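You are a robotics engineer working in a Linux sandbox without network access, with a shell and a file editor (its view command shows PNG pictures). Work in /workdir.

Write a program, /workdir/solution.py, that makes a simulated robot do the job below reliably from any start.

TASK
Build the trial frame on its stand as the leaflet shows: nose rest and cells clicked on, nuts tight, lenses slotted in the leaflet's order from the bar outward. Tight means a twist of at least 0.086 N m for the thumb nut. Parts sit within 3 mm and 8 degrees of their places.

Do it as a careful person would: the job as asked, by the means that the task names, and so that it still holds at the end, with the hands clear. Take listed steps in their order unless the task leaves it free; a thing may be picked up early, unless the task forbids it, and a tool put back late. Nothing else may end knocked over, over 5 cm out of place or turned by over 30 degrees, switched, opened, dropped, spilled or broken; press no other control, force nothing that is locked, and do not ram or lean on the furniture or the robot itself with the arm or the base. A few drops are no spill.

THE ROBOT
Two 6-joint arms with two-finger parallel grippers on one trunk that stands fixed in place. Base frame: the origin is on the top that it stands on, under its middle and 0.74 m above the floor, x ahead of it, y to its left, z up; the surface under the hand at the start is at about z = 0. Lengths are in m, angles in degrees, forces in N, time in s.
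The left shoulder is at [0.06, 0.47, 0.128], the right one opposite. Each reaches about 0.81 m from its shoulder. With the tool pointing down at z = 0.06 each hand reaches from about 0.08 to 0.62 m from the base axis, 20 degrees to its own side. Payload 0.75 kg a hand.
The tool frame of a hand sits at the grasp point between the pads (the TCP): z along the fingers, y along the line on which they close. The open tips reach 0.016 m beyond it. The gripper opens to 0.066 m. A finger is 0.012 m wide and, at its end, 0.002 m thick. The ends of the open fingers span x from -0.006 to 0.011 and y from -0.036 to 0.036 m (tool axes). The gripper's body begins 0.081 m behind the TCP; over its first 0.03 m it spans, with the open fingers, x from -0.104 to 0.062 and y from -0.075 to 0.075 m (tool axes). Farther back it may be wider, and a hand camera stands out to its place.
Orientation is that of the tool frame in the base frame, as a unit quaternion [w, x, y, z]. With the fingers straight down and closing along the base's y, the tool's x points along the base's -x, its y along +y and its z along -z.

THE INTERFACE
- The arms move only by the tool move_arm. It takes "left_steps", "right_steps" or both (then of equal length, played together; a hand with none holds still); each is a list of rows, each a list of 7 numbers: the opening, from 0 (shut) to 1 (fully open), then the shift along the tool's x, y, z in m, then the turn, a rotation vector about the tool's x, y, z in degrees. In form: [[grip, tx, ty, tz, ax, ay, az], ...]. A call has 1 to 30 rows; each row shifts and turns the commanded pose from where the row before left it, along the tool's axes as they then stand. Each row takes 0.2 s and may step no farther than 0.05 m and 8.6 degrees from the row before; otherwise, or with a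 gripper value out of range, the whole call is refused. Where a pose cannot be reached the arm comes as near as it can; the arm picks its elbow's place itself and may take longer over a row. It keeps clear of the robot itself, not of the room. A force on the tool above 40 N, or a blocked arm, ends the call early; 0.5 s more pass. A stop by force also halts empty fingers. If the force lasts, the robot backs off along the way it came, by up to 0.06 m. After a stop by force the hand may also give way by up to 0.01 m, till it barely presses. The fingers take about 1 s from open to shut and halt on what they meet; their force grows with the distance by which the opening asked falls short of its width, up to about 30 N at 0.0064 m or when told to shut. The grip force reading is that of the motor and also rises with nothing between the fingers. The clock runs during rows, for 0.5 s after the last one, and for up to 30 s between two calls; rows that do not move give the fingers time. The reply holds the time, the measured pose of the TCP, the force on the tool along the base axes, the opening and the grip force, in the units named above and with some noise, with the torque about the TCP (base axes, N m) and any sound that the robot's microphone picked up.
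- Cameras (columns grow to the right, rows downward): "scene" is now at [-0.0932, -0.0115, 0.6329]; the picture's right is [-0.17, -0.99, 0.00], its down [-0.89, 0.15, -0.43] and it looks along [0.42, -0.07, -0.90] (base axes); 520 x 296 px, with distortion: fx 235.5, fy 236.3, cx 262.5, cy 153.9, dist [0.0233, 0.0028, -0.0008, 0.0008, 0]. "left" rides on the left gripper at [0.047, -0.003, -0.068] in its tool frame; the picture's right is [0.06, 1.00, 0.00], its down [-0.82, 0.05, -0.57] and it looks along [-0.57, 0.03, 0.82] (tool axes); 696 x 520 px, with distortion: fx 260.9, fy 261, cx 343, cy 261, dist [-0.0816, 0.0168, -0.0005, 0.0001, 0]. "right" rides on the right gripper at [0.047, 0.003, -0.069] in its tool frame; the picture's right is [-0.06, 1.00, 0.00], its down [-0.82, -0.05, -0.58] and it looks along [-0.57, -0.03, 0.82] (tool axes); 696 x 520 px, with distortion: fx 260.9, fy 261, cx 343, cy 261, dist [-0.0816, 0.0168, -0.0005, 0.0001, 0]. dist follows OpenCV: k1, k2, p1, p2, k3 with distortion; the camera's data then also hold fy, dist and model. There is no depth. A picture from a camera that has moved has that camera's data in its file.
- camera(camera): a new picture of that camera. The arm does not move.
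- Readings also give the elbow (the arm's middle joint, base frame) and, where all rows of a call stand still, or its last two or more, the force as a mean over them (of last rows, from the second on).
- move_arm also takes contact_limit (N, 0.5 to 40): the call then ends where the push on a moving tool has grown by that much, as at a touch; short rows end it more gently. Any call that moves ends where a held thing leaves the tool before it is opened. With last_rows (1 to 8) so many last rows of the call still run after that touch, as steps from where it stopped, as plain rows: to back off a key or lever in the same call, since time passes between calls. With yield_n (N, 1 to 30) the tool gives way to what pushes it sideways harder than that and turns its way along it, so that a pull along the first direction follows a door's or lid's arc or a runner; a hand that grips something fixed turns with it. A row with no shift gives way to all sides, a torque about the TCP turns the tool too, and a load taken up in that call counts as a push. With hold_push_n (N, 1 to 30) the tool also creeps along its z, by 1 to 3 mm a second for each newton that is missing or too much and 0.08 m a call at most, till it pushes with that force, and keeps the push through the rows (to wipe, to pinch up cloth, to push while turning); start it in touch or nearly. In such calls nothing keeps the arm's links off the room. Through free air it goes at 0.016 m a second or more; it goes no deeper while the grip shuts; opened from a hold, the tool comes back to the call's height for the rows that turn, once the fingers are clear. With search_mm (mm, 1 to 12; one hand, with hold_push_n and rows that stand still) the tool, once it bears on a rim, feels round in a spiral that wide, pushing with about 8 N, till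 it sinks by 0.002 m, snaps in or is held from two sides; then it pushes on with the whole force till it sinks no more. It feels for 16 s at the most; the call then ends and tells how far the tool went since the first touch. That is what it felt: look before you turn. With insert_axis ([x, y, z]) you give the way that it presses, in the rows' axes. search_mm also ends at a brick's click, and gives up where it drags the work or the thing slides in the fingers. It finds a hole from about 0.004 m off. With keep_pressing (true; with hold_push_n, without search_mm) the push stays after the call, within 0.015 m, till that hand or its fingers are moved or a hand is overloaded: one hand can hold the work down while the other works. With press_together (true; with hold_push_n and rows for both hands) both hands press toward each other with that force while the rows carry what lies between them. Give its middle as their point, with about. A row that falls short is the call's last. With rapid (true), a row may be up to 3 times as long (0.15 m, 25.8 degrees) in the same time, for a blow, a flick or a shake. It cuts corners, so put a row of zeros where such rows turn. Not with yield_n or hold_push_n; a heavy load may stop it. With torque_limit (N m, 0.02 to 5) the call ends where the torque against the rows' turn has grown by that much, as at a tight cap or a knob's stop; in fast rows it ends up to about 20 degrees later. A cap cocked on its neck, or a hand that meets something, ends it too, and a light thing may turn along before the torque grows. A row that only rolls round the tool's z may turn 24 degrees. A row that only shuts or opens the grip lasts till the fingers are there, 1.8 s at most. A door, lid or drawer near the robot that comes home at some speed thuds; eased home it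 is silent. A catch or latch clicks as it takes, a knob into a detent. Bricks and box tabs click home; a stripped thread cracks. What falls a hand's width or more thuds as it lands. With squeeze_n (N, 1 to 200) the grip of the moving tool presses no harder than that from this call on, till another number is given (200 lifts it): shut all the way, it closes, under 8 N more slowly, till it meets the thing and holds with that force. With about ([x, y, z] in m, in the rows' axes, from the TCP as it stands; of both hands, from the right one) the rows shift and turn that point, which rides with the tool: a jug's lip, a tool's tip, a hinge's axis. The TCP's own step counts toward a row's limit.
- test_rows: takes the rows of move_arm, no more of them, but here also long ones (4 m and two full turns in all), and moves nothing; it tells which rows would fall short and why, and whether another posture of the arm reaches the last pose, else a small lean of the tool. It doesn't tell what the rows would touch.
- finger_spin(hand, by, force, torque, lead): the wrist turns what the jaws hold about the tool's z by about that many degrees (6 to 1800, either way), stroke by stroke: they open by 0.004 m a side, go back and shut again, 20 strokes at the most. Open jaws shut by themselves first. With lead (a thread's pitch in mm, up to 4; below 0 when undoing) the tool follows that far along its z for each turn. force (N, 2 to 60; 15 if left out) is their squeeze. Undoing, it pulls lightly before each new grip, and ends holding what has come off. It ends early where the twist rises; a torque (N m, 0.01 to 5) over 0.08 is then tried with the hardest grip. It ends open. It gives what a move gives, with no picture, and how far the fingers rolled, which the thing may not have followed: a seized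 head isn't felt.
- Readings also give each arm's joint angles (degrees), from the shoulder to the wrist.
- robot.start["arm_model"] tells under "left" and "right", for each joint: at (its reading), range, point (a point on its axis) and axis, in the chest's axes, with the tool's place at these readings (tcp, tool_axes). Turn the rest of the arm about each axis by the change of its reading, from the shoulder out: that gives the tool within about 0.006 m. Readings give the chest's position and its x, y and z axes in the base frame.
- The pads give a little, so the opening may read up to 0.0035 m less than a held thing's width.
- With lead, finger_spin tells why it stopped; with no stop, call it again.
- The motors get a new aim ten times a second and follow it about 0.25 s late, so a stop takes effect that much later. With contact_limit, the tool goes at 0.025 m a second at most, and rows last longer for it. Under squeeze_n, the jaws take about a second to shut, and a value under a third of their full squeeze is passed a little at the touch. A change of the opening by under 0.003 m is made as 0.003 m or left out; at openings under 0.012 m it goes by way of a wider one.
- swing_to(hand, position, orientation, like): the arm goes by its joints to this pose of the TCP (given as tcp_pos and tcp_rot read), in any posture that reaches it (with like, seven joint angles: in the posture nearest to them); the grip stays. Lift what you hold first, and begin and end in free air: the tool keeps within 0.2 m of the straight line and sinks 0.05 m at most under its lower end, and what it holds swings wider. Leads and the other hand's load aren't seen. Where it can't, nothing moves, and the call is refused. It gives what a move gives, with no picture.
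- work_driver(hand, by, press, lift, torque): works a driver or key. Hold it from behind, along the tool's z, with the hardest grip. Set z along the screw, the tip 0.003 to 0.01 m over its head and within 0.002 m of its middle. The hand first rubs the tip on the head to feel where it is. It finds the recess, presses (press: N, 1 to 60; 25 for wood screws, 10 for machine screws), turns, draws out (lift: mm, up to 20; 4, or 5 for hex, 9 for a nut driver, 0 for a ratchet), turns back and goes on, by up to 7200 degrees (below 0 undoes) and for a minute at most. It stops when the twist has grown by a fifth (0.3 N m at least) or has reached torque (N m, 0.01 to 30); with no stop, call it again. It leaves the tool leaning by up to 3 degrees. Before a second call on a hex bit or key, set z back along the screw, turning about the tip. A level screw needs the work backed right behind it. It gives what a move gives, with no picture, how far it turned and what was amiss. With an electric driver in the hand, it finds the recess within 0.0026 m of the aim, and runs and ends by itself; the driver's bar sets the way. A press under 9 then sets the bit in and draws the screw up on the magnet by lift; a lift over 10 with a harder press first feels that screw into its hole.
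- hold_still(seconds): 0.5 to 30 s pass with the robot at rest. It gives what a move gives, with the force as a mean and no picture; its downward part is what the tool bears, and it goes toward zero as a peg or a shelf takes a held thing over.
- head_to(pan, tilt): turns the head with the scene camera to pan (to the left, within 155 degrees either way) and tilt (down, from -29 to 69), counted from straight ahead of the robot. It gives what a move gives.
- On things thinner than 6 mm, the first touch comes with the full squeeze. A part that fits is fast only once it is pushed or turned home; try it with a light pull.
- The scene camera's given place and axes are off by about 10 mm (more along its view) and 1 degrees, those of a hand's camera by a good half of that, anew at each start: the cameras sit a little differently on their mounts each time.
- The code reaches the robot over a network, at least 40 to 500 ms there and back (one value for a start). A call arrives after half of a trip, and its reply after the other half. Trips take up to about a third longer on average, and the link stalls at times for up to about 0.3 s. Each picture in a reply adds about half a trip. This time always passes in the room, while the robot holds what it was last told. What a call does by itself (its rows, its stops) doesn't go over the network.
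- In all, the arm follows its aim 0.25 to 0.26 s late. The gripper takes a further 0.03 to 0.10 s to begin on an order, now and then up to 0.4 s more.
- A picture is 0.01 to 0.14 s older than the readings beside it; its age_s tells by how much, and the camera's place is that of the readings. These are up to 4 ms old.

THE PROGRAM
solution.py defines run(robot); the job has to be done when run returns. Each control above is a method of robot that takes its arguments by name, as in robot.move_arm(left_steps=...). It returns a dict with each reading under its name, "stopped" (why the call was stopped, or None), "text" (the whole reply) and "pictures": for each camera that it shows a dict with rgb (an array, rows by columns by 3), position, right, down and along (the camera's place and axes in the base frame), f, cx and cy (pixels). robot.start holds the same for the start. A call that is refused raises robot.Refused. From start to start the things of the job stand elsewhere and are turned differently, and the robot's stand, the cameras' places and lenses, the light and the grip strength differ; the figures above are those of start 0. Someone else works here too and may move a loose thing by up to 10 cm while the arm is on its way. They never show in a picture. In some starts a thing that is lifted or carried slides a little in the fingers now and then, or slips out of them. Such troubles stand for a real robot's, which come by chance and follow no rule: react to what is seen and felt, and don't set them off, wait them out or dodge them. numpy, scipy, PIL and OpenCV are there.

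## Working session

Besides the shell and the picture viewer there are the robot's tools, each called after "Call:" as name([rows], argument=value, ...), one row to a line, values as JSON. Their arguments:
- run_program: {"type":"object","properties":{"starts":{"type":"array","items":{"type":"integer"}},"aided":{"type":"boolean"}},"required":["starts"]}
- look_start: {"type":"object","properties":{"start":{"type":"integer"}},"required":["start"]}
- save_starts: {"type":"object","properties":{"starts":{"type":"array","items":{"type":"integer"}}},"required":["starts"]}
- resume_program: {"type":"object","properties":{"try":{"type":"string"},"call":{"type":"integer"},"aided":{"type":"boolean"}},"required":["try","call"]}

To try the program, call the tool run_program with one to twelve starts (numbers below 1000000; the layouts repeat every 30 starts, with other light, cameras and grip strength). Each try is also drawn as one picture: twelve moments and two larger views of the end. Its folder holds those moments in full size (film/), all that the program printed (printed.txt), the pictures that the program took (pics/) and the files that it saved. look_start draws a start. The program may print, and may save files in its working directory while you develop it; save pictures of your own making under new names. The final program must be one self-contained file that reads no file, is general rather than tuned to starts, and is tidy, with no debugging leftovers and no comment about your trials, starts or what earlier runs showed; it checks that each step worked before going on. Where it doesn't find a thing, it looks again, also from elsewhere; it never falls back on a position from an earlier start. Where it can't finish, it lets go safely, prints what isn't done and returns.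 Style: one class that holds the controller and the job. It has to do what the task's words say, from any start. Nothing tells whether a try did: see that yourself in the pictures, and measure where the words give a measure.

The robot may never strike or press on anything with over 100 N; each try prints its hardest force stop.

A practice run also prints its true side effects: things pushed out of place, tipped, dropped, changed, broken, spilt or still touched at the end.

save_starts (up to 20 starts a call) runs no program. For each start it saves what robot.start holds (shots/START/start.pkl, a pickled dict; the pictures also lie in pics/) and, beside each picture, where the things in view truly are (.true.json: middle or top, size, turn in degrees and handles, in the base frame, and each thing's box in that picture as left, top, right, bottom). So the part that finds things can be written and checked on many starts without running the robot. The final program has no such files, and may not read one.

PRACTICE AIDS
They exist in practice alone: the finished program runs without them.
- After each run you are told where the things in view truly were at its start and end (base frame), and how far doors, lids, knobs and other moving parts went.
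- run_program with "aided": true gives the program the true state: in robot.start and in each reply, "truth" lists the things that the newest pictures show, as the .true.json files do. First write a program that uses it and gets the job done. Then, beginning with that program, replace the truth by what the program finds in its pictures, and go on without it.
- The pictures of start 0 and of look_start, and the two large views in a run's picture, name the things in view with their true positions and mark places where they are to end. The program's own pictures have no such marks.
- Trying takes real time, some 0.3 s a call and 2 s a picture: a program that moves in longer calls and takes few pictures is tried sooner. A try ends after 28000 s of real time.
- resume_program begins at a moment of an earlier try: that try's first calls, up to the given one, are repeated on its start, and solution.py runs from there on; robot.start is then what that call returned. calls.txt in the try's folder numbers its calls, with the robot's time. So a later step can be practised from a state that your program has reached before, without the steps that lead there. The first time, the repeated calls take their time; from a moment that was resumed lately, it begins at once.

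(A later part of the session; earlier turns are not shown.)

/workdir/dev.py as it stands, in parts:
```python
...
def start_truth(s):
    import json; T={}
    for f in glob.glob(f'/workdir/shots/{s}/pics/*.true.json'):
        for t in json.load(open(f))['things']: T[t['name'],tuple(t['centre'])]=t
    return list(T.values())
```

```bash
cd /workdir && cat dev.py calib.py exp2.py lib.py
```

```text
import glob,pickle,time,sys
for f in sorted(glob.glob('/workdir/src/[a-e]_*.py')): exec(compile(open(f).read(),f,'exec'))
from lib import sheet,load
np.set_printoptions(precision=2,suppress=True,linewidth=170)
def dark_blind(v):
    m=(v.grey<62).astype(np.uint8); m=cv2.morphologyEx(m,cv2.MORPH_OPEN,np.ones((5,5)))
    n,l=cv2.connectedComponents(m); keep=set(l[330:,0])|set(l[330:,-1])|set(l[-1]); keep.discard(0)
    m=np.isin(l,list(keep)).astype(np.uint8); m[:235]=0
    v.blind=cv2.dilate(m,np.ones((7,7))).astype(np.float32)
def draw(v,outlines,scale=2,crop=None,gamma=1,color=None):
    im=(255*(v.rgb[:,:,::-1]/255.)**gamma).astype(np.uint8); x0=y0=0
    if crop is not None:
        x0,y0,x1,y1=[int(c) for c in crop]; im=cv2.copyMakeBorder(im,400,400,400,400,0)[y0+400:y1+400,x0+400:x1+400]
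    im=cv2.resize(im,None,fx=scale,fy=scale,interpolation=cv2.INTER_CUBIC)
    for o in outlines:
        sup=o.support() if hasattr(o,'offset') else np.ones(len(o.pixel))
        for p,s in zip(o.pixel,sup):
            q=(p-(x0,y0)+0.5)*scale-0.5
            cv2.circle(im,(int(round(q[0]*8)),int(round(q[1]*8))),int(5+scale*1.2),color or ((0,255,0) if s>0.3 else (255,0,255)),-1,cv2.LINE_AA,3)
    return im
def truth_pose(T,name,k=0):
    t=[t for t in T if t['name']==name]
    if len(t)<=k: return None
    t=t[k]; return pose(np.r_[np.array(t['centre'][:2])*1000,0],(0,0,t['yaw']))
def fitcam(v,bodies,reaches=(25,10,4,4),sig=(8,8,8,4,4,4),tries=3000):
    "camera pose only; bodies=[(shape,pose)]"
    prior=v.pose; stiff=np.diag(1/np.array(sig,float)**2); x=np.zeros(6)
    piv=v.pose@pose((0,0,83)); piv=pose(piv[:3,3]); cam=lambda x: nudge(piv,x)@inv(piv)@prior
    for r in reaches:
        W=inv(cam(x)); O=[Outline(v,s,W@T,[(s2,W@T2) for s2,T2 in bodies if s2 is not s or T2 is not T]).search(r) for s,T in bodies]
        J=np.stack([np.concatenate([o.shift(inv(cam(x+e*0.01))@T) for o,(s,T) in zip(O,bodies)])*100 for e in np.eye(6)],1)
        off=np.vstack([o.offset for o in O]);w=np.vstack([o.weight for o in O]); d=np.zeros(6)
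        if r>20:
            X=np.random.default_rng(0).normal(size=(tries,6))*sig*0.7; sub=slice(None,None,max(1,len(J)//200))
            sc=(w[sub,None]*np.exp(-0.5*((off[sub,None]-(J[sub]@X.T)[...,None])/4)**2)).max(2).sum(0)
            c=[settle(off,w,J,X[k],-x,stiff,[4,4,3,3,2,2,1.5])[0] for k in np.argsort(-sc)[:10]]
            d=max(c,key=lambda d:(w*np.exp(-0.5*((off-(J@d)[:,None])/1.5)**2)).max(1).sum())
        else: d,_=settle(off,w,J,d,-x,stiff,np.geomspace(r/3,0.8,8))
        x=x+d
    v.pose=cam(x); W=inv(v.pose)
    O=[Outline(v,s,W@T,[(s2,W@T2) for s2,T2 in bodies if s2 is not s or T2 is not T]).search(4) for s,T in bodies]
    return x,O
def rect(v,T,axis,level,lo,hi,ppm=10,gamma=0.8,tick=5):
    "picture warped on the plane axis=level of frame T; other two axes to the right / up"
    a=np.arange(lo[0],hi[0],1/ppm)+0.5/ppm; b=np.arange(hi[1],lo[1],-1/ppm)-0.5/ppm
    P=np.insert(np.stack(np.meshgrid(a,b),-1).reshape(-1,2),axis,level,axis=1)
    uv=v.pixels(carry(T,P)).reshape(len(b),len(a),2).astype(np.float32)
    im=cv2.remap(v.rgb[:,:,::-1].copy(),uv,None,cv2.INTER_CUBIC); im=(255*(im/255.)**gamma).astype(np.uint8)
    for x in range(int(np.ceil(lo[0]/tick))*tick,int(hi[0])+1,tick):
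        for y in range(int(np.ceil(lo[1]/tick))*tick,int(hi[1])+1,tick):
            q=(int((x-lo[0])*ppm),int((hi[1]-y)*ppm)); cv2.circle(im,q,1+(x%10==0 and y%10==0),(0,0,255),-1)
            if x%10==0 and y-lo[1]<tick: cv2.putText(im,str(x),(q[0]-8,im.shape[0]-4),0,0.4,(0,255,255),1)
            if y%10==0 and x-lo[0]<tick: cv2.putText(im,str(y),(2,q[1]+4),0,0.4,(0,255,255),1)
    return im
def tile(ims,out='my/a.png',width=1800):
    rows=[[]]
    for im in ims:
        if rows[-1] and sum(i.shape[1]+4 for i in rows[-1])+im.shape[1]>width: rows.append([])
        rows[-1].append(im)
    R=[]
    for r in rows:
        h=max(i.shape[0] for i in r); x=np.hstack([cv2.copyMakeBorder(i,0,h-i.shape[0]+4,0,4,0) for i in r]); R.append(x)
    w=max(r.shape[1] for r in R); cv2.imwrite(out,np.vstack([cv2.copyMakeBorder(r,0,0,0,w-r.shape[1],0) for r in R]))
def tcp_of(read,h):
    q=read[h+'_tcp_rot']; return pose(np.array(read[h+'_tcp_pos'])*1000,Rotation.from_quat([*q[1:],q[0]]).as_matrix())
MOUNT={'left':pose((47.05,-2.82,-68.7),(-28.083,-26.428,83.64)),'right':pose((47.05,2.82,-68.7),(-26.85,-28.553,90.216))}
def start_truth(s):
    import json; T={}
    for f in glob.glob(f'/workdir/shots/{s}/pics/*.true.json'):
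        for t in json.load(open(f))['things']: T[t['name'],tuple(t['centre'])]=t
    return list(T.values())
from dev import *
class P(dict):
    __getattr__=dict.__getitem__
def wedge(x,y,z,cham,ytop,axis=0):
    "wall with chamfered top: y=(lo,hi) at the foot, ytop=(lo,hi) at the top"
    return prism([(y[0],z[0]),(y[1],z[0]),(y[1],cham),(ytop[1],z[1]),(ytop[0],z[1]),(y[0],cham)],x,axis)
def sh(S,d): return [s+np.array(d,float) for s in S]
PAR=dict(
stand=P(r=8,h=8,fy=-30,fx0=61,fx1=82,fw=8.3,ff=67,ft=76,fc=73,fi=5.5,fo=7.7,ex=78.6,exo=81,ry=52,rl=5,rw=7.5,rf=76,rt=82,rc=79,ri=4.8,ro=7),
pboard=P(r=8,h=8,px=55,nx=66,cy1=12,cy2=78,ny=-72,pw=6.8,npw=5,pd=4.8,ch=70,nh=54,ax1=-42.3,ax2=-80.4,ey=-65.2,er=6,eh=43,sr=1.6,sh=47,fy=15,fl=5,fw=8,ff=43,ft=48,fi=5.3),
lboard=P(r=8,h=8,x=62,y1=-8,y2=-68,w=22.5,d=4.7,t=24,wi=20.5,di=2.3,by=62,bx=55,bw=5,bd=8,bh=20,bt=24,bi=5.5),
bar=P(l=78,w=5,h=10,sx=70,sr=2,sh=11,st=1,r1=8.5,r2=21.5,r3=42.5,rw=1,rh=2),
cell=P(w=8,o=8.3,i=5.4,t=4,leg=11,cz=-35.6,ro=23.4,ri=16.8,y0=-8.8,y1=-5.6,jx0=20,jx1=23,jz0=-45,jz1=-33,dx=15.5,d1=-16,dp=7,dt=1.4,dc=-34,dz=-31,dtt=0.3,bw=8,bz0=-58.5,bz1=-55,bdw=6.2,bdz=-49,bdc=-52,ye=-31.5),
nose=P(w=6,o=8.3,i=5.4,t=4,leg=11,kr=5,kh=12,sw=2.9,sy0=6,sy1=9.3,sz=-28,st=-8,py0=6,py1=19.7,pcx=5.8,pcz=-33,pl=7.5,pt=1.4,pa=29),
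arm=P(ro=6.5,ri=2.8,t=3,nw=2.4,b0=22.5,b1=100,bw=4.4,bz0=0,bz1=9.7,hw=2.9,hy=116,hz=-10,hl=23,ht=3.8,ha=46),
nut=P(r=8,h=12,cr=5.5,ch=3,ri=2),
lens=P(ro=19,ri=14,t=1.5,tw=6,tt=1.5,th=41),
finger=P(tz=16.000,tf=8.227,tb=-1.473,y0=-0.325,lean=0.111,tt=1.697,kz=-35.470,wy=25.500,ky=21.700,nx=19.422,cx=19.434,cz=-49.625,cr=7.748,fx=18.850,fz=-58.145,bx=-26.123,c1x=-26.905,c2x=-26.741,c3x=-19.455,ax=2.065,az=-1.027,hx=9.888,hz=-42.413,h2x=18.863,h2z=-51.887,h3x=20.664,h4x=17.629,h4z=-54.709,h5x=-18.449,ez=-70.150,ex=-19.495,n2x=18.879,n2z=-37.968))
def stand(p):
    x=(p.fx0,p.ex); w=wedge(x,(p.fi,p.fw),(p.ff,p.ft),p.fc,(p.fo,p.fw))
    front=sh([box((p.fx0,p.fx1),(-p.fw,p.fw),(p.h,p.ff)),w,w*(1,-1,1),wedge((-p.fw,p.fw),(p.ex,p.fx1),(p.ff,p.ft),p.fc,(p.exo,p.fx1),1)],(0,p.fy,0))
    w=wedge((-p.rl,p.rl),(p.ri,p.rw),(p.rf,p.rt),p.rc,(p.ro,p.rw),1)
    rear=sh([box((-p.rw,p.rw),(-p.rl,p.rl),(p.h,p.rf)),w,w*(-1,1,1)],(70,p.ry,0))
    return {'teal':[plate(92,80,p.r,p.h)]+mirrored(front+rear)}
def pboard(p):
    S=[box((-w,w),(-p.pd,p.pd),(p.h,h))+(x,y,0) for x,y,h,w in((p.px,p.cy1,p.ch,p.pw),(p.px,p.cy2,p.ch,p.pw),(p.nx,p.ny,p.nh,p.npw))]
    for x in(p.ax1,p.ax2):
        w=box((p.fi,p.fw),(-p.fl,p.fl),(p.ff,p.ft))
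        S+=sh([box((-p.fw,p.fw),(-p.fl,p.fl),(p.h,p.ff)),w,w*(-1,1,1)],(x,p.fy,0))+[prism(circle(p.er,(x,p.ey)),(p.h,p.eh)),prism(circle(p.sr,(x,p.ey)),(p.eh,p.sh))]
    return {'wood':[plate(100,100,p.r,p.h)],'steel':S}
def lboard(p):
    S=[]
    hold=mirrored([box((-p.w,p.w),(p.di,p.d),(p.h,p.t))],1)+mirrored([box((p.wi,p.w),(-p.di,p.di),(p.h,p.t))])
    for x in(-p.x,0,p.x):
        for y in(p.y1,p.y2): S+=sh(hold,(x,y,0))
    S+=mirrored(sh([box((-p.bw,p.bw),(-p.bd,p.bd),(p.h,p.bh))]+mirrored([box((-p.bw,p.bw),(p.bi,p.bd),(p.bh,p.bt))],1),(p.bx,p.by,0)))
    return {'wood':[plate(100,100,p.r,p.h)],'steel':S}
def bar(p):
    stud=np.vstack([prism(circle(p.sr,(p.sx,0),16),(0,p.sh)),prism(circle(p.st,(p.sx,0),16),(13,))])
    return {'dark':[box((-p.l,p.l),(-p.w,p.w),(-p.h,0))],'steel':mirrored([stud]+[box((x-p.rw,x+p.rw),(-p.w,p.w),(0,p.rh)) for x in(p.r1,p.r2,p.r3)])}
def clip(p): return [box((-p.w,p.w),(-p.o,p.o),(0,p.t))]+mirrored([box((-p.w,p.w),(p.i,p.o),(-p.leg,0))],1)
def cell(p):
    S=clip(p)+ring(p.ri,p.ro,(p.y0,p.y1),1,(0,p.cz))+[box((-p.w,p.w),(p.y0,p.y1),(p.cz+p.ro-2,-p.leg+2))]
    side=[box((p.jx0,p.jx1),(p.ye,p.y0),(p.jz0,p.jz1))]; S.append(box((-p.bw,p.bw),(p.ye,p.y0),(p.bz0,p.bz1)))
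    for k in range(-1,3):
        y=p.d1-k*p.dp
        side.append(wedge((p.dx,p.jx0),(y-p.dt,y+p.dt),(p.jz0,p.dz),p.dc,(y-p.dtt,y+p.dtt)))
        S.append(wedge((-p.bdw,p.bdw),(y-p.dt,y+p.dt),(p.bz1,p.bdz),p.bdc,(y-p.dtt,y+p.dtt)))
    return {'steel':S+mirrored(side)}
def nose(p):
    pad=carry(pose((p.pcx,0,p.pcz),(0,-p.pa,0)),box((-p.pt,p.pt),(p.py0,p.py1),(-p.pl,p.pl)))
    return {'orange':clip(p)+[prism(circle(p.kr),(p.t,p.kh))],'steel':[box((-p.sw,p.sw),(p.sy0,p.sy1),(p.sz,p.st))],'pale':mirrored([pad])}
def arm(p):
    hook=carry(pose((0,p.hy,p.hz),(-p.ha,0,0)),box((-p.hw,p.hw),(-p.hl,p.hl),(-p.ht,p.ht)))
    return {'steel':ring(p.ri,p.ro,(0,p.t),count=16)+[box((-p.nw,p.nw),(5,p.b0+1),(0,p.t))],'dark':[box((-p.bw,p.bw),(p.b0,p.b1),(p.bz0,p.bz1)),hook]}
def nut(p): return {'brass':ring(p.ri,p.r,(p.ch,p.h))+ring(p.ri,p.cr,(0,p.ch))}
def lens(p,c='blue'): return {c:ring(p.ri,p.ro,(-p.t,p.t),1,count=32)+[box((-p.tw,p.tw),(-p.tt,p.tt),(17,p.th))]}
def finger(p):
    def piece(*xz): return np.array([(x,y,z) for x,z in xz for y in(p.y0+p.lean*(p.tz-z),np.interp(z,(-42,p.kz,p.tz),(p.wy,p.ky,p.tt)))])
    front=lambda z:(p.tf+(p.nx-p.tf)*(p.tz-z)/(p.tz-p.kz),z); back=lambda z:(p.tb+(p.bx-p.tb)*(p.tz-z)/(p.tz+48.6),z)
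    fin=lambda z:(p.ax+(p.hx-p.ax)*(p.az-z)/(p.az-p.hz),z); bin_=lambda z:(p.ax+(p.h5x-p.ax)*(p.az-z)/(p.az-p.h4z),z)
    arc=lambda a:(p.cx+p.cr*math.cos(a*RAD),p.cz+p.cr*math.sin(a*RAD))
    return {'steel':[piece(front(p.tz),back(p.tz),front(p.az),back(p.az)),piece(front(p.az),fin(p.az),fin(p.kz),front(p.kz)),
      piece(fin(p.kz),front(p.kz),(p.n2x,p.n2z),(p.hx,p.hz)),
      piece((p.n2x,p.n2z),(p.hx,p.hz),arc(45),arc(25),arc(5),arc(-15),(p.h2x,p.h2z)),
      piece((p.h2x,p.h2z),arc(-15),arc(-35),arc(-55),arc(-72),(p.fx,p.fz),(p.h3x,-51.8)),piece((p.h3x,-51.8),(p.fx,p.fz),(p.h4x,p.h4z)),
      piece((p.h4x,p.h4z),(p.fx,p.fz),(p.c3x,p.fz),(p.h5x,p.h4z)),
      piece(back(p.az),bin_(p.az),back(p.kz),bin_(p.kz)),
      piece(back(p.kz),bin_(p.kz),back(-48.6),(p.c1x,-52),(p.c2x,-54.6),(p.c3x,p.fz),(p.h5x,p.h4z)),
      prism([(p.c3x,p.fz),(p.fx,p.fz),(p.fx,p.ez),(p.ex,p.ez)],(p.y0+p.lean*(p.tz-p.fz),p.wy),1)]}
def finger2(p): return {'steel':[s*(1,-1,1) for s in finger(p)['steel']]}
PAR['finger2']=PAR['finger']
BUILD=dict(stand=stand,pboard=pboard,lboard=lboard,bar=bar,cell=cell,nose=nose,arm=arm,nut=nut,lens=lens,finger=finger,finger2=finger2)
for c in('red','blue','yellow','green','white','black'):
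    BUILD[c]=lambda p,c=c:lens(p,c); PAR[c]=PAR['lens']
KEY=lambda n:'lens' if n in MATERIALS[7:] else 'finger' if n=='finger2' else n
def corners(n): return np.vstack([s for g in BUILD[n](PAR[n]).values() for s in g])
class Bundle:
    def __init__(s): s.F={}; s.F0={}; s.sig={}; s.obs=[]; s.P0={k:dict(v) for k,v in PAR.items()}
    def frame(s,name,T,sig): s.F[name]=T.copy(); s.F0[name]=T.copy(); s.sig[name]=np.array(sig,float)
    def add(s,view,cam,bodies): s.obs.append((view,cam,bodies))   # bodies: (shape name, frame name, offset)
    def outlines(s,k,reach,step=3):
        v,cam,bodies=s.obs[k]; W=inv(s.F[cam]); v.pose=s.F[cam]; L=[(s.shapes[n],W@s.F[f]@o) for n,f,o in bodies]
        out=[]
        for i,(S_,T) in enumerate(L):
            o=Outline(v,S_,T,L[:i]+L[i+1:],step)
            if len(o.pixel): out.append((o.search(reach),*bodies[i]))
        return out
    def build(s): s.shapes={n:Shape(BUILD[n](PAR[n]),2 if 'board' in n else 0.8) for n in {b[0] for o in s.obs for b in o[2]}}
    def step(s,reach,blurs,free=(),psig=1.5,fixed=(),quiet=False):
        s.build(); fi={n:6*i for i,n in enumerate(s.F)}; N=6*len(fi)
        pars=[(n,k) for n in free for k in PAR[n] if (n,k) not in fixed]; pi={p:N+i for i,p in enumerate(pars)}; N+=len(pars)
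        scale=lambda k:0.02 if k in('skew','lean') else 1
        dC={}
        for n in s.shapes:
            c0=corners(n)
            for (m,k) in pars:
                if m==KEY(n):
                    PAR[m][k]+=0.01*scale(k); dC[n,(m,k)]=(corners(n)-c0); PAR[m][k]-=0.01*scale(k)
        blocks=[]
        for k,(v,cam,_) in enumerate(s.obs):
            for o,n,f,off in s.outlines(k,reach):
                W=inv(s.F[cam]); T=W@s.F[f]@off; cols=[];J=[]
                for j,e in enumerate(np.eye(6)*0.01):
                    cols+=[fi[cam]+j,fi[f]+j]; J+=[o.shift(inv(nudge(s.F[cam],e))@s.F[f]@off)*100,o.shift(W@nudge(s.F[f],e)@off)*100]
                src=s.shapes[n].source[o.index]; a,b,t=src[:,0].astype(int),src[:,1].astype(int),src[:,2:3]
                for p in pars:
                    if (n,p) in dC:
                        d=dC[n,p]; cols.append(pi[p]); J.append(np.sum((v.project(carry(T,o.point+d[a]*(1-t)+d[b]*t))-o.pixel)*o.normal,1)*100)
                blocks.append((np.array(cols),np.array(J).T,o.offset,o.weight))
        mean=np.zeros(N); K=np.zeros(N)
        for n,i in fi.items(): mean[i:i+6]=gap(s.F0[n],s.F[n]); K[i:i+6]=1/s.sig[n]**2
        for (m,k),i in pi.items(): mean[i]=(s.P0[m][k]-PAR[m][k])/scale(k); K[i]=1/psig**2
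        x=np.zeros(N)
        for blur in blurs:
            H=np.diag(K); g=-K*(x-mean); tot=cnt=0
            for cols,J,off,w in blocks:
                miss=off-(J@x[cols])[:,None]; sh_=w*np.exp(-0.5*(miss/blur)**2); tot+=(w*np.exp(-0.5*miss**2)).max(1).sum(); cnt+=len(w); sh_/=sh_.sum(1,keepdims=True)+0.15
                z=max(1.2,blur)**2; H[np.ix_(cols,cols)]+=J.T@(J*sh_.sum(1)[:,None])/z; g[cols]+=J.T@(sh_*miss).sum(1)/z
            x+=1.3*np.linalg.solve(H,g)
        for n,i in fi.items(): s.F[n]=nudge(s.F[n],x[i:i+6])
        for (m,k),i in pi.items(): PAR[m][k]+=x[i]*scale(k)
        s.sd={p:np.sqrt(c) for p,c in zip(pars,np.diag(np.linalg.inv(H))[6*len(fi):])}
        if not quiet: print('support',round(tot/cnt,3),cnt,flush=True)
    def report(s,names):
        for n in names: print(n,', '.join(f'{k}={v:.3f}' if abs(v)<0.5 else f'{k}={v:.2f}'+('?' if s.sd.get((n,k),0)>0.25 else '') for k,v in PAR[n].items()))
def fingers(op): return [('finger','tool',pose((0,op/2,0))),('finger2','tool',pose((0,-op/2,0)))]
def fit_mount(h,pics):
    B=Bundle(); B.frame('tool',np.eye(4),[1e-4]*6); B.frame('c',MOUNT[h],[5,4,7,.4,.4,.4])
    for p,op in pics:
        v=View(p); v.blind=np.zeros(v.grey.shape,np.float32); B.add(v,'c',fingers(op))
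    B.build(); best=[]
    for start in itertools.product((-6,6),(0,),(-8,0,8,14)):
        B.F['c']=nudge(B.F0['c'],np.r_[start,0,0,0])
        for r in(40,20,8):
            O=B.outlines(0,r,10); X=np.random.default_rng(0).normal(size=(600,3))*r/14; sc=0
            for o,n,f,off in O:
                J=np.stack([o.shift(inv(nudge(B.F['c'],e*0.01))@off)*100 for e in np.eye(6)[:3]],1); m=o.rim
                sc=sc+(o.weight[m,None]*np.exp(-0.5*((o.offset[m,None]-(J[m]@X.T)[...,None])/(r/7+1))**2)).max(2).sum(0)
            B.F['c']=nudge(B.F['c'],np.r_[X[np.argmax(sc)],0,0,0])
        best.append((sc.max(),B.F['c']))
    B.F['c']=max(best,key=lambda b:b[0])[1]
    for r in(10,5,3): B.step(r,np.geomspace(r/2.5,max(0.8,r/6),6),quiet=r>3)
    return B.F['c']
def finger_blind(v,mount,op):
    m=np.zeros(v.grey.shape,np.uint8)
    for s in finger(PAR['finger'])['steel']+[box((-21,19),(8,26),(-85,-68))]:
        for sg in(1,-1):
            q=(s+(0,op/2,0))*(1,sg,1); q=np.vstack([q*t+np.roll(q,k,0)*(1-t) for t in(0,.25,.5,.75) for k in(1,2,4)]); q=carry(inv(mount),q); q=q[q[:,2]>3]
            if len(q)>2: cv2.fillConvexPoly(m,cv2.convexHull(v.project(q).round().astype(np.int32)),1)
    v.blind=cv2.dilate(m,np.ones((7,7))).astype(np.float32)
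import pickle
from types import SimpleNamespace
def drag(q, way):
    load = leverage(q)[0]
    sag = np.array([0, -1.1 - 0.8 * load, -0.33, 0.5 * math.sin(q[3] * RAD) * math.sin(q[4] * RAD),
                    -0.3 * math.sin((q[1] + q[2] + q[4]) * RAD), 0])
    return sag + way * np.array([0.22, 0.92 + 0.3 * load, 0.48, 0.18, 0.25, 0.22])
def run(robot):
    rng=np.random.default_rng(1); log=[]; H=('left','right')
    def quat(T): x,y,z,w=Rotation.from_matrix(T[:3,:3]).as_quat(); return [w,x,y,z]
    A={h:SimpleNamespace(way=np.zeros(6),bias=np.zeros((2,6))) for h in H}
    def read(r):
        for h in H:
            A[h].q=joints_for(h,tool_reading(r,h)); A[h].T=tool_reading(r,h)
    for h in H:
        A[h].aim=np.array([30.,10,80,0,90,30]); T=links(h,A[h].aim)[-1]
        r=robot.swing_to(hand=h,position=(T[:3,3]/1000).tolist(),orientation=quat(T))
    read(r)
    def send(P,tag):
        kw={}; old={h:(A[h].q,A[h].aim) for h in H}
        for h in P:
            F=[links(h,q)[-1] for q in [A[h].aim]+list(P[h])]; A[h].aim=P[h][-1]
            kw[h+'_steps']=[[1,*(twist(inv(a)@b)*(.001,.001,.001,1,1,1)).tolist()] for a,b in zip(F,F[1:])]
        r=robot.move_arm(**kw); read(r)
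        log.append((tag,{h:dict(aim=A[h].aim,q=A[h].q,jq=np.delete(r[h+'_joint angles'],2),T=A[h].T,goal=getattr(A[h],'goal',None),F=r[h+'_ft_force']) for h in H},r['time']))
    def go(G,n,tag):
        P={}
        for h in H:
            a=A[h]; a.goal=G[h]; q=joints_for(h,G[h]); d=q-a.q; a.way=np.where(np.abs(d)>0.08,np.sign(d),a.way); a.d=d
            s=np.arange(1,n+1)/n; s=1-(1-s)**2 if n>2 else s
            P[h]=[a.q+d*t+drag(a.q+d*t,a.way)+a.bias[(a.way>0)*1,range(6)] for t in s]
        send(P,tag)
        for h in H:
            a=A[h]; k=(a.way>0)*1; miss=(a.aim-a.q-drag(a.q,a.way)-a.bias[k,range(6)])*(np.abs(a.d)>0.5)
            a.bias[k,range(6)]+=0.3*miss; a.bias[1-k,range(6)]+=0.15*miss
    def fix(gain):
        P={}
        for h in H:
            a=A[h]; e=joints_for(h,a.goal)-a.q; act=np.abs(e)>(0.04,0.08,0.06,0.1,0.08,0.25); way=np.where(act,np.sign(e),a.way)
            P[h]=[a.aim+e*act+gain*(drag(a.q,way)-drag(a.q,a.way))]; a.way=way
        send(P,'fix')
    for i in range(12):
        G={}
        for h in H:
            while True:
                T=pose((rng.uniform(200,380),SIDE[h]*rng.uniform(110,200),150),rot((0,0,rng.uniform(-40,40)))@rot(np.r_[rng.normal(size=2)*10,0])@np.diag([-1.,1,-1]))
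                if slack(joints_for(h,T))>5: break
            G[h]=T
        go({h:lifted(G[h],25) for h in H},18,'over'); go(G,4,'down')
        for k in range(6): fix((0.5,0.75)[i%2])
        go({h:lifted(G[h],-4) for h in H},2,'in')
    for j in(0,2,4):
        for d in(1,-1):
            for k in range(12): send({h:[A[h].aim+np.eye(6)[j]*d*(0.1,0,0.15,0,0.12)[j]] for h in H},f'step {j}')
    pickle.dump(log,open('log.pkl','wb'))
import numpy as np, cv2, json, pickle
from scipy.spatial.transform import Rotation as Rot
def camK(p):
    return np.array([[p['f'],0,p['cx']],[0,p.get('fy',p['f']),p['cy']],[0,0,1.]]), np.array(p.get('dist',np.zeros(5)),float)
def camR(p):
    R=np.array([p['right'],p['down'],p['along']],float).T
    u,s,v=np.linalg.svd(R); return u@v
def ray(p,uv):
    K,d=camK(p)
    x=cv2.undistortPoints(np.array(uv,float).reshape(-1,1,2),K,d).reshape(-1,2)
    r=np.c_[x,np.ones(len(x))]@camR(p).T
    return r/np.linalg.norm(r,axis=1)[:,None]
def on_plane(p,uv,z):
    r=ray(p,uv); o=np.array(p['position'])
    return o+r*((z-o[2])/r[:,2])[:,None]
def tri(ps,uvs):
    A=np.zeros((3,3));b=np.zeros(3)
    for p,uv in zip(ps,uvs):
        r=ray(p,uv)[0];M=np.eye(3)-np.outer(r,r);A+=M;b+=M@np.array(p['position'])
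    return np.linalg.solve(A,b)
def sheet(S,out='my/a.png',cols=3,scale=1,crop=None,flip=True):
    ims=[]
    for i,p in enumerate(S):
        im=p['rgb'][:,:,::-1] if isinstance(p,dict) else p
        if crop: im=im[crop[1]:crop[3],crop[0]:crop[2]]
        if flip: im=im[::-1,::-1]
        im=cv2.resize(im,None,fx=scale,fy=scale,interpolation=cv2.INTER_CUBIC)
        cv2.putText(im,str(i)+' '+(str(p.get('tag','')) if isinstance(p,dict) else ''),(3,14),0,0.5,(0,0,255),1)
        ims.append(im)
    while len(ims)%cols: ims.append(np.zeros_like(ims[0]))
    cv2.imwrite(out,np.vstack([np.hstack(ims[i:i+cols]) for i in range(0,len(ims),cols)]))
def load(run,name='shots.pkl'):
    import glob
    return pickle.load(open(glob.glob(f'runs/{run:03d}_*')[0]+'/'+name,'rb'))
```

```bash
cd /workdir && cat > t10.py <<'E'
import cv2,glob,numpy as np
ims=[cv2.resize(cv2.imread(f'shots/{s}/pics/'+[f.split('/')[-1] for f in glob.glob(f'shots/{s}/pics/*scene.png')][0]),None,fx=1.15,fy=1.15) for s in (0,1,3,4,6,12,19,21,24)]
cv2.imwrite('my/a.png',np.vstack([np.hstack(ims[i:i+3]) for i in (0,3,6)]))
E
python t10.py; ls shots/0/pics start0/pics; cat shots/12/pics/*scene.true.json | head -c 3500
```

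```text
shots/0/pics:
000_left.json
000_left.png
000_left.true.json
000_right.json
000_right.png
000_right.true.json
000_scene.json
000_scene.png
000_scene.true.json

start0/pics:
000_left.json
000_left.png
000_right.json
000_right.png
000_scene.json
000_scene.png
{"time_s": 0.0, "things": [{"name": "trial frame stand", "centre": [0.309, 0.013, 0.041], "size": [0.184, 0.16, 0.082], "yaw": -10.0, "tilt": 0, "foot_top_z": [0.0, 0.082], "box": [230, 160, 276, 212]}, {"name": "bridge bar", "centre": [0.384, -0.207, 0.032], "size": [0.156, 0.01, 0.023], "yaw": -90.0, "tilt": 0, "foot_top_z": [0.02, 0.043], "box": [286, 164, 323, 170]}, {"name": "side arm", "centre": [0.478, 0.326, 0.012], "size": [0.013, 0.14, 0.039], "yaw": -91.0, "tilt": 112, "foot_top_z": [-0.002, 0.025], "box": [179, 147, 188, 170]}, {"name": "side arm", "centre": [0.32, 0.297, 0.033], "size": [0.013, 0.14, 0.039], "yaw": -93.0, "tilt": 0, "foot_top_z": [0.014, 0.053], "box": [173, 173, 189, 201]}, {"name": "minus sphere lens", "centre": [0.314, -0.205, 0.038], "size": [0.038, 0.003, 0.06], "yaw": -90.0, "tilt": 4, "foot_top_z": [0.007, 0.069], "box": [304, 175, 313, 182]}, {"name": "plus sphere lens", "centre": [0.254, -0.143, 0.038], "size": [0.038, 0.003, 0.06], "yaw": -90.0, "tilt": 4, "foot_top_z": [0.007, 0.069], "box": [290, 189, 300, 197]}, {"name": "minus cylinder lens", "centre": [0.254, -0.267, 0.038], "size": [0.038, 0.003, 0.06], "yaw": -90.0, "tilt": 4, "foot_top_z": [0.007, 0.069], "box": [323, 188, 333, 195]}, {"name": "plus cylinder lens", "centre": [0.314, -0.143, 0.038], "size": [0.038, 0.003, 0.06], "yaw": -90.0, "tilt": 4, "foot_top_z": [0.007, 0.069], "box": [288, 175, 298, 183]}, {"name": "filter lens", "centre": [0.254, -0.205, 0.038], "size": [0.038, 0.003, 0.06], "yaw": -90.0, "tilt":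 4, "foot_top_z": [0.007, 0.069], "box": [307, 189, 317, 196]}, {"name": "prism lens", "centre": [0.314, -0.267, 0.038], "size": [0.038, 0.003, 0.06], "yaw": -90.0, "tilt": 4, "foot_top_z": [0.007, 0.069], "box": [318, 175, 328, 181]}, {"name": "nose rest", "centre": [0.397, 0.253, 0.016], "size": [0.022, 0.028, 0.053], "yaw": -104.0, "tilt": 96, "foot_top_z": [0.002, 0.03], "box": [190, 168, 204, 175]}, {"name": "lens cell", "centre": [0.383, 0.197, 0.042], "size": [0.047, 0.04, 0.064], "yaw": -93.0, "tilt": 1, "foot_top_z": [0.01, 0.074], "box": [203, 161, 216, 178]}, {"name": "thumb nut", "centre": [0.221, 0.253, 0.014], "size": [0.016, 0.016, 0.012], "yaw": -152.0, "tilt": 0, "foot_top_z": [0.008, 0.02], "box": [187, 208, 192, 213]}, {"name": "lens cell", "centre": [0.294, 0.183, 0.028], "size": [0.047, 0.04, 0.064], "yaw": -20.0, "tilt": 90, "foot_top_z": [0.008, 0.048], "box": [202, 184, 218, 198]}, {"name": "thumb nut", "centre": [0.356, 0.141, 0.007], "size": [0.016, 0.016, 0.012], "yaw": 1.0, "tilt": 90, "foot_top_z": [-0.003, 0.018]}, {"name": "trial lens board", "centre": [0.322, -0.207, 0.012], "size": [0.2, 0.2, 0.024], "yaw": -90.0, "tilt": 0, "foot_top_z": [0.0, 0.024], "box": [281, 162, 338, 207]}]}
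```

View /workdir/my/a.png

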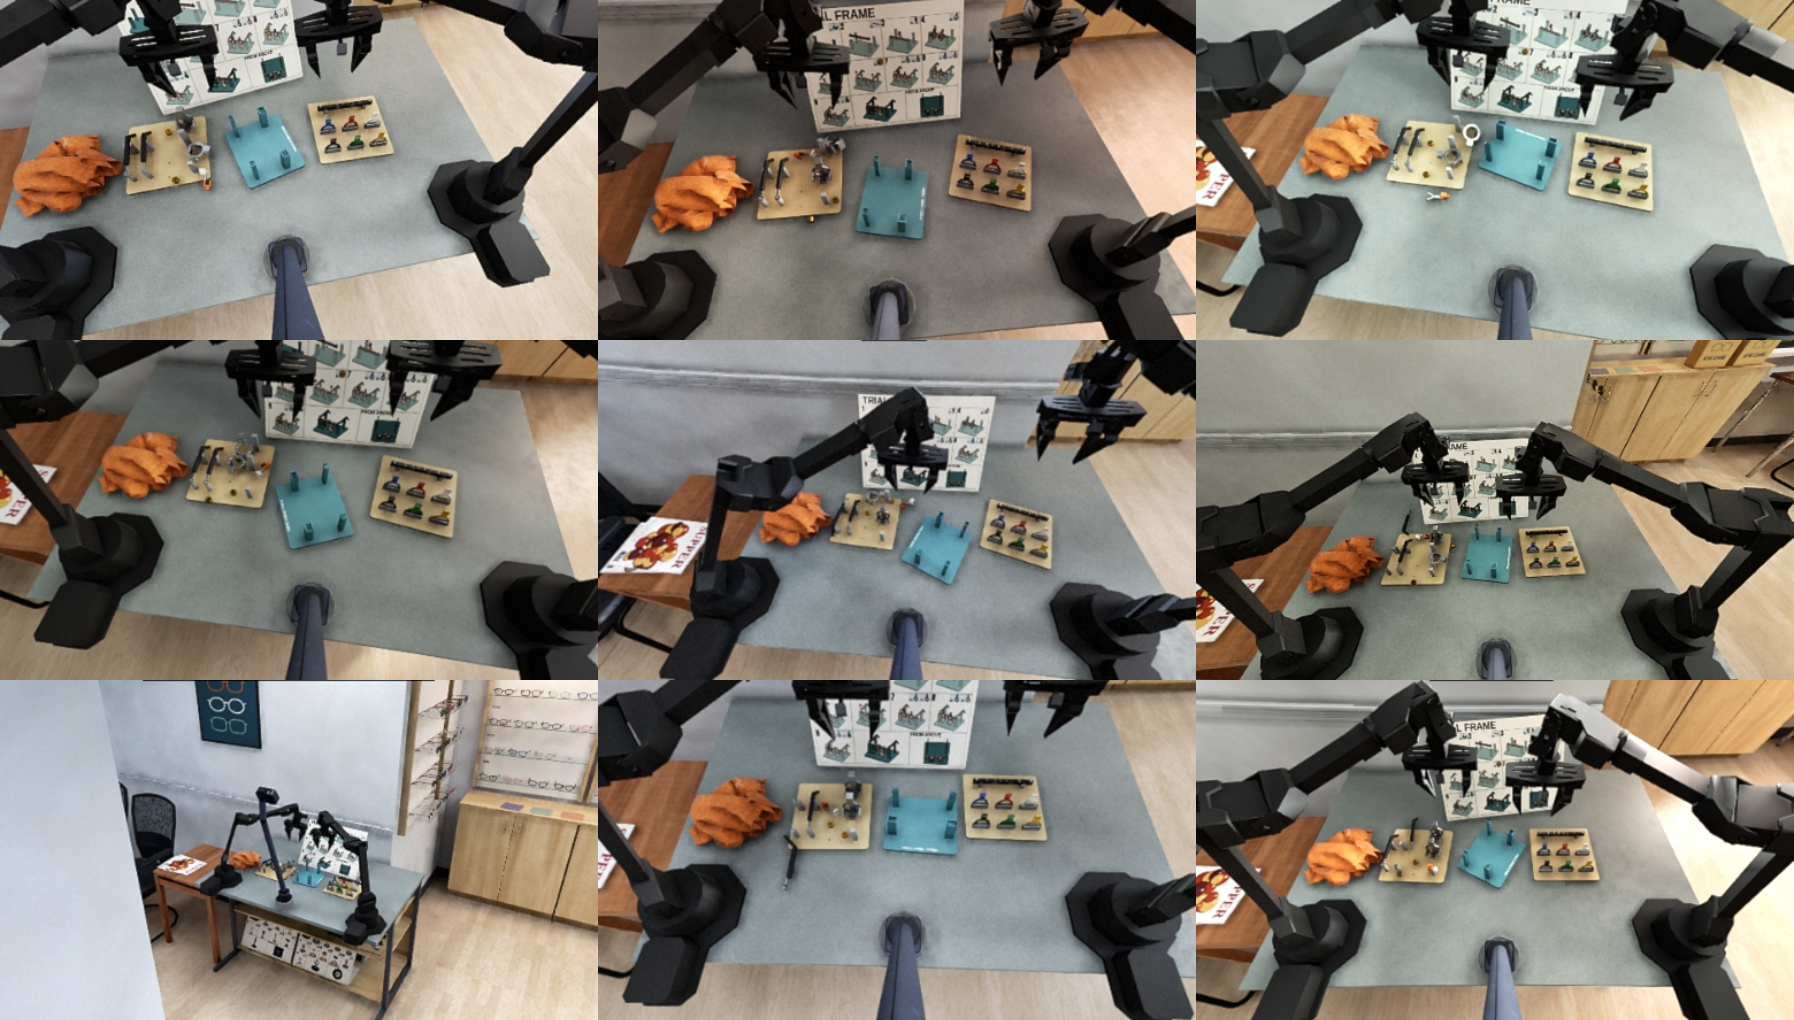

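```bash
cd /workdir && ls -l --time-style=full-iso runs | cut -c30-; for d in runs/00[1-6]*; do echo $d; ls -l --time-style=full-iso $d | cut -c30- | head -8; done 2>/dev/null | head -60; head -5 runs/012*/calls.txt; nproc
```

```text
 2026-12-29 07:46:49.061222994 +0000 003_start1
 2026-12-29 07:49:51.841214786 +0000 004_start0
 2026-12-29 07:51:58.005209120 +0000 005_start0
 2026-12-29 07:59:36.345188536 +0000 007_start76
 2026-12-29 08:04:13.713176080 +0000 008_start76
 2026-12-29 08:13:16.097151722 +0000 009_start166
 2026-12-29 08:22:39.737126410 +0000 010_start0
 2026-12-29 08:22:37.545126508 +0000 010_start16
 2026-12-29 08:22:36.217126568 +0000 010_start26
 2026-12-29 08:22:37.393126515 +0000 010_start8
 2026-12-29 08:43:40.933069771 +0000 011_start16
 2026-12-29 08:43:51.921069277 +0000 011_start5
 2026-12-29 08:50:15.389052056 +0000 012_start2
runs/003_start1

 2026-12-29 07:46:49.057222994 +0000 pics
runs/004_start0

237 1970-01-01 00:00:00.000000000 +0000 calls.txt
096 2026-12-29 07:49:51.833214786 +0000 film
000 1970-01-01 00:00:00.000000000 +0000 film.png
096 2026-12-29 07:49:46.452613171 +0000 pics
361 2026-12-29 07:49:45.725215060 +0000 printed.txt
560 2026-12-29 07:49:46.485215026 +0000 shots.pkl
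912 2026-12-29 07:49:31.791032070 +0000 solution.py
runs/005_start0

 401 1970-01-01 00:00:00.000000000 +0000 calls.txt
4096 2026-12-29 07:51:57.997209120 +0000 film
9919 1970-01-01 00:00:00.000000000 +0000 film.png
4096 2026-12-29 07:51:45.408095619 +0000 pics
1273 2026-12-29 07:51:51.253209423 +0000 printed.txt
1594 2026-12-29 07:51:51.265209422 +0000 shots.pkl
3844 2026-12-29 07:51:09.423386530 +0000 solution.py
1 1.3 s swing_to
2 2.8 s swing_to
3 7.3 s move_arm
4 8.9 s move_arm
5 10.0 s move_arm
2
```

```bash
cd /workdir && cat > t10.py <<'E'
from dev import *
for s in range(30):
    T=start_truth(s); o=[]
    for n in ('trial frame stand','trial lens board'):
        t=[t for t in T if t['name']==n]
        o.append('%4d %4d %4d'%(t[0]['centre'][0]*1000,t[0]['centre'][1]*1000,t[0]['yaw']) if t else '   -')
    print(s,' | '.join(o),' | '.join('%s %d %d %d t%d'%(t['name'][:6],*(np.array(t['centre'])*1000),t['tilt']) for t in T if t['name'] in('lens cell','nose rest','side arm','thumb nut') and (t['tilt']>3 or t['name']=='thumb nut')))
print(set(t['name'] for s in range(30) for t in start_truth(s)))
E
python t10.py
```

```text
0  295   13   15 |  320 -226  -91 nose r 230 168 12 t105 | thumb  240 238 14 t0 | lens c 304 175 28 t90 | thumb  386 257 14 t0
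1  244  -26  -12 |    - nose r 398 201 16 t96 | lens c 427 125 18 t125 | thumb  210 174 7 t90 | thumb  252 115 14 t0
2  344   17   77 |  317 -234  -96 nose r 225 214 16 t96 | thumb  374 248 14 t0 | thumb  317 254 14 t0
3  345   17   74 |  332 -219  -96 nose r 193 207 9 t111 | lens c 380 158 20 t115 | thumb  247 251 14 t0 | lens c 300 198 28 t90 | thumb  344 264 14 t0
4  237   22 -158 |    - nose r 334 170 16 t96 | lens c 392 234 28 t90 | thumb  253 231 14 t0 | lens c 327 242 28 t90 | thumb  223 288 14 t0
5  257   24 -172 |  320 -213  -99 nose r 215 214 12 t105 | thumb  276 142 7 t90 | thumb  254 243 14 t0
6  241  -77  155 |    - nose r 396 29 12 t87 | lens c 405 140 28 t90 | thumb  344 158 14 t0 | thumb  400 79 14 t0
7  309   14  -88 |  335 -210  -86 nose r 219 214 12 t105 | thumb  354 137 6 t0 | lens c 275 190 28 t90 | thumb  287 251 14 t0
8  236   29  174 |  318 -219  -84 nose r 224 200 16 t96 | lens c 380 159 28 t90 | thumb  337 258 14 t0 | thumb  303 254 14 t0
9  229  -33 -174 |  323 -283 -100 nose r 234 113 14 t84 | lens c 388 197 28 t90 | thumb  259 177 14 t0 | lens c 421 119 19 t119 | thumb  349 113 14 t0
10  266  -31   85 |  341 -267  -88 nose r 277 159 16 t96 | thumb  336 207 14 t0 | thumb  236 131 14 t0
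11  328   13  -90 |  326 -206  -92 nose r 236 241 14 t91 | lens c 375 164 20 t115 | thumb  412 237 14 t0 | thumb  320 139 6 t0
12  309   13  -10 |  322 -207  -90 side a 478 326 12 t112 | nose r 397 253 16 t96 | thumb  221 253 14 t0 | lens c 294 183 28 t90 | thumb  356 141 7 t90
13  298   31  171 |  315 -207  -87 nose r 219 252 13 t85 | lens c 413 255 28 t90 | thumb  204 297 6 t180 | thumb  387 166 14 t0
14  307   17  -86 |    - nose r 247 204 16 t96 | lens c 382 250 28 t90 | thumb  319 267 14 t0 | lens c 338 151 18 t125 | thumb  266 141 7 t90
15  294    3    3 |  325 -204  -90 nose r 255 160 14 t84 | lens c 392 249 28 t90 | thumb  326 226 14 t0 | lens c 387 137 18 t125 | thumb  279 252 14 t0
16  291   31   91 |    - thumb  298 270 14 t0 | thumb  370 270 14 t0
17  238   28 -105 |  329 -218  -85 nose r 298 176 16 t96 | lens c 355 231 28 t90 | thumb  247 251 14 t0 | lens c 394 122 20 t90 | thumb  417 278 14 t0
18  298   69  -92 |  318 -187  -98 nose r 232 208 12 t105 | lens c 407 296 20 t115 | thumb  227 285 14 t0 | lens c 307 224 28 t90 | thumb  285 310 14 t0
19  335   25    5 |    - side a 322 338 34 t6 | nose r 313 261 16 t96 | lens c 396 204 28 t90 | thumb  248 149 7 t90 | thumb  308 137 6 t0
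20  337    6  -92 |    - side a 230 269 10 t9 | nose r 305 132 8 t96 | lens c 370 203 28 t90 | thumb  252 143 7 t90 | lens c 411 284 20 t115 | thumb  224 302 14 t0
21  286  -41  -94 |  346 -254  -91 side a 172 286 10 t90 | nose r 323 199 16 t96 | thumb  245 151 14 t0 | thumb  273 190 14 t0
22  309    8  -90 |    - lens c 391 251 28 t90 | thumb  300 218 14 t0 | lens c 317 167 20 t115 | thumb  265 253 14 t0
23  272   -6    4 |  322 -207  -90 nose r 338 254 16 t96 | lens c 390 158 20 t115 | thumb  232 261 14 t0 | lens c 300 125 17 t125 | thumb  253 131 6 t0
24  313   22  -29 |  322 -207  -90 side a 405 292 10 t9 | thumb  239 303 14 t0 | thumb  283 264 14 t0
25  276  -73  -22 |    - nose r 275 91 16 t96 | lens c 407 143 28 t90 | thumb  224 194 14 t0 | thumb  227 145 14 t0
26  310   -5   -2 |  312 -230 -102 nose r 225 145 14 t84 | lens c 386 164 20 t115 | thumb  412 262 14 t0 | thumb  363 259 14 t0
27  338   12 -176 |  324 -226  -96 lens c 401 255 28 t90 | thumb  277 241 14 t0 | lens c 324 156 28 t90 | thumb  397 133 6 t0
28  326   17 -168 |    - side a 415 262 10 t9 | lens c 405 147 18 t125 | thumb  305 141 6 t0 | thumb  211 200 7 t90
29  256  -23  174 |  322 -262  -79 nose r 263 172 16 t96 | thumb  414 222 14 t0 | thumb  393 91 6 t0
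{'minus sphere lens', 'bridge bar', 'plus sphere lens', 'frame parts board', 'minus cylinder lens', 'lens cell', 'plus cylinder lens', 'nose rest', 'prism lens', 'thumb nut', 'side arm', 'filter lens', 'trial frame stand', 'trial lens board'}
```

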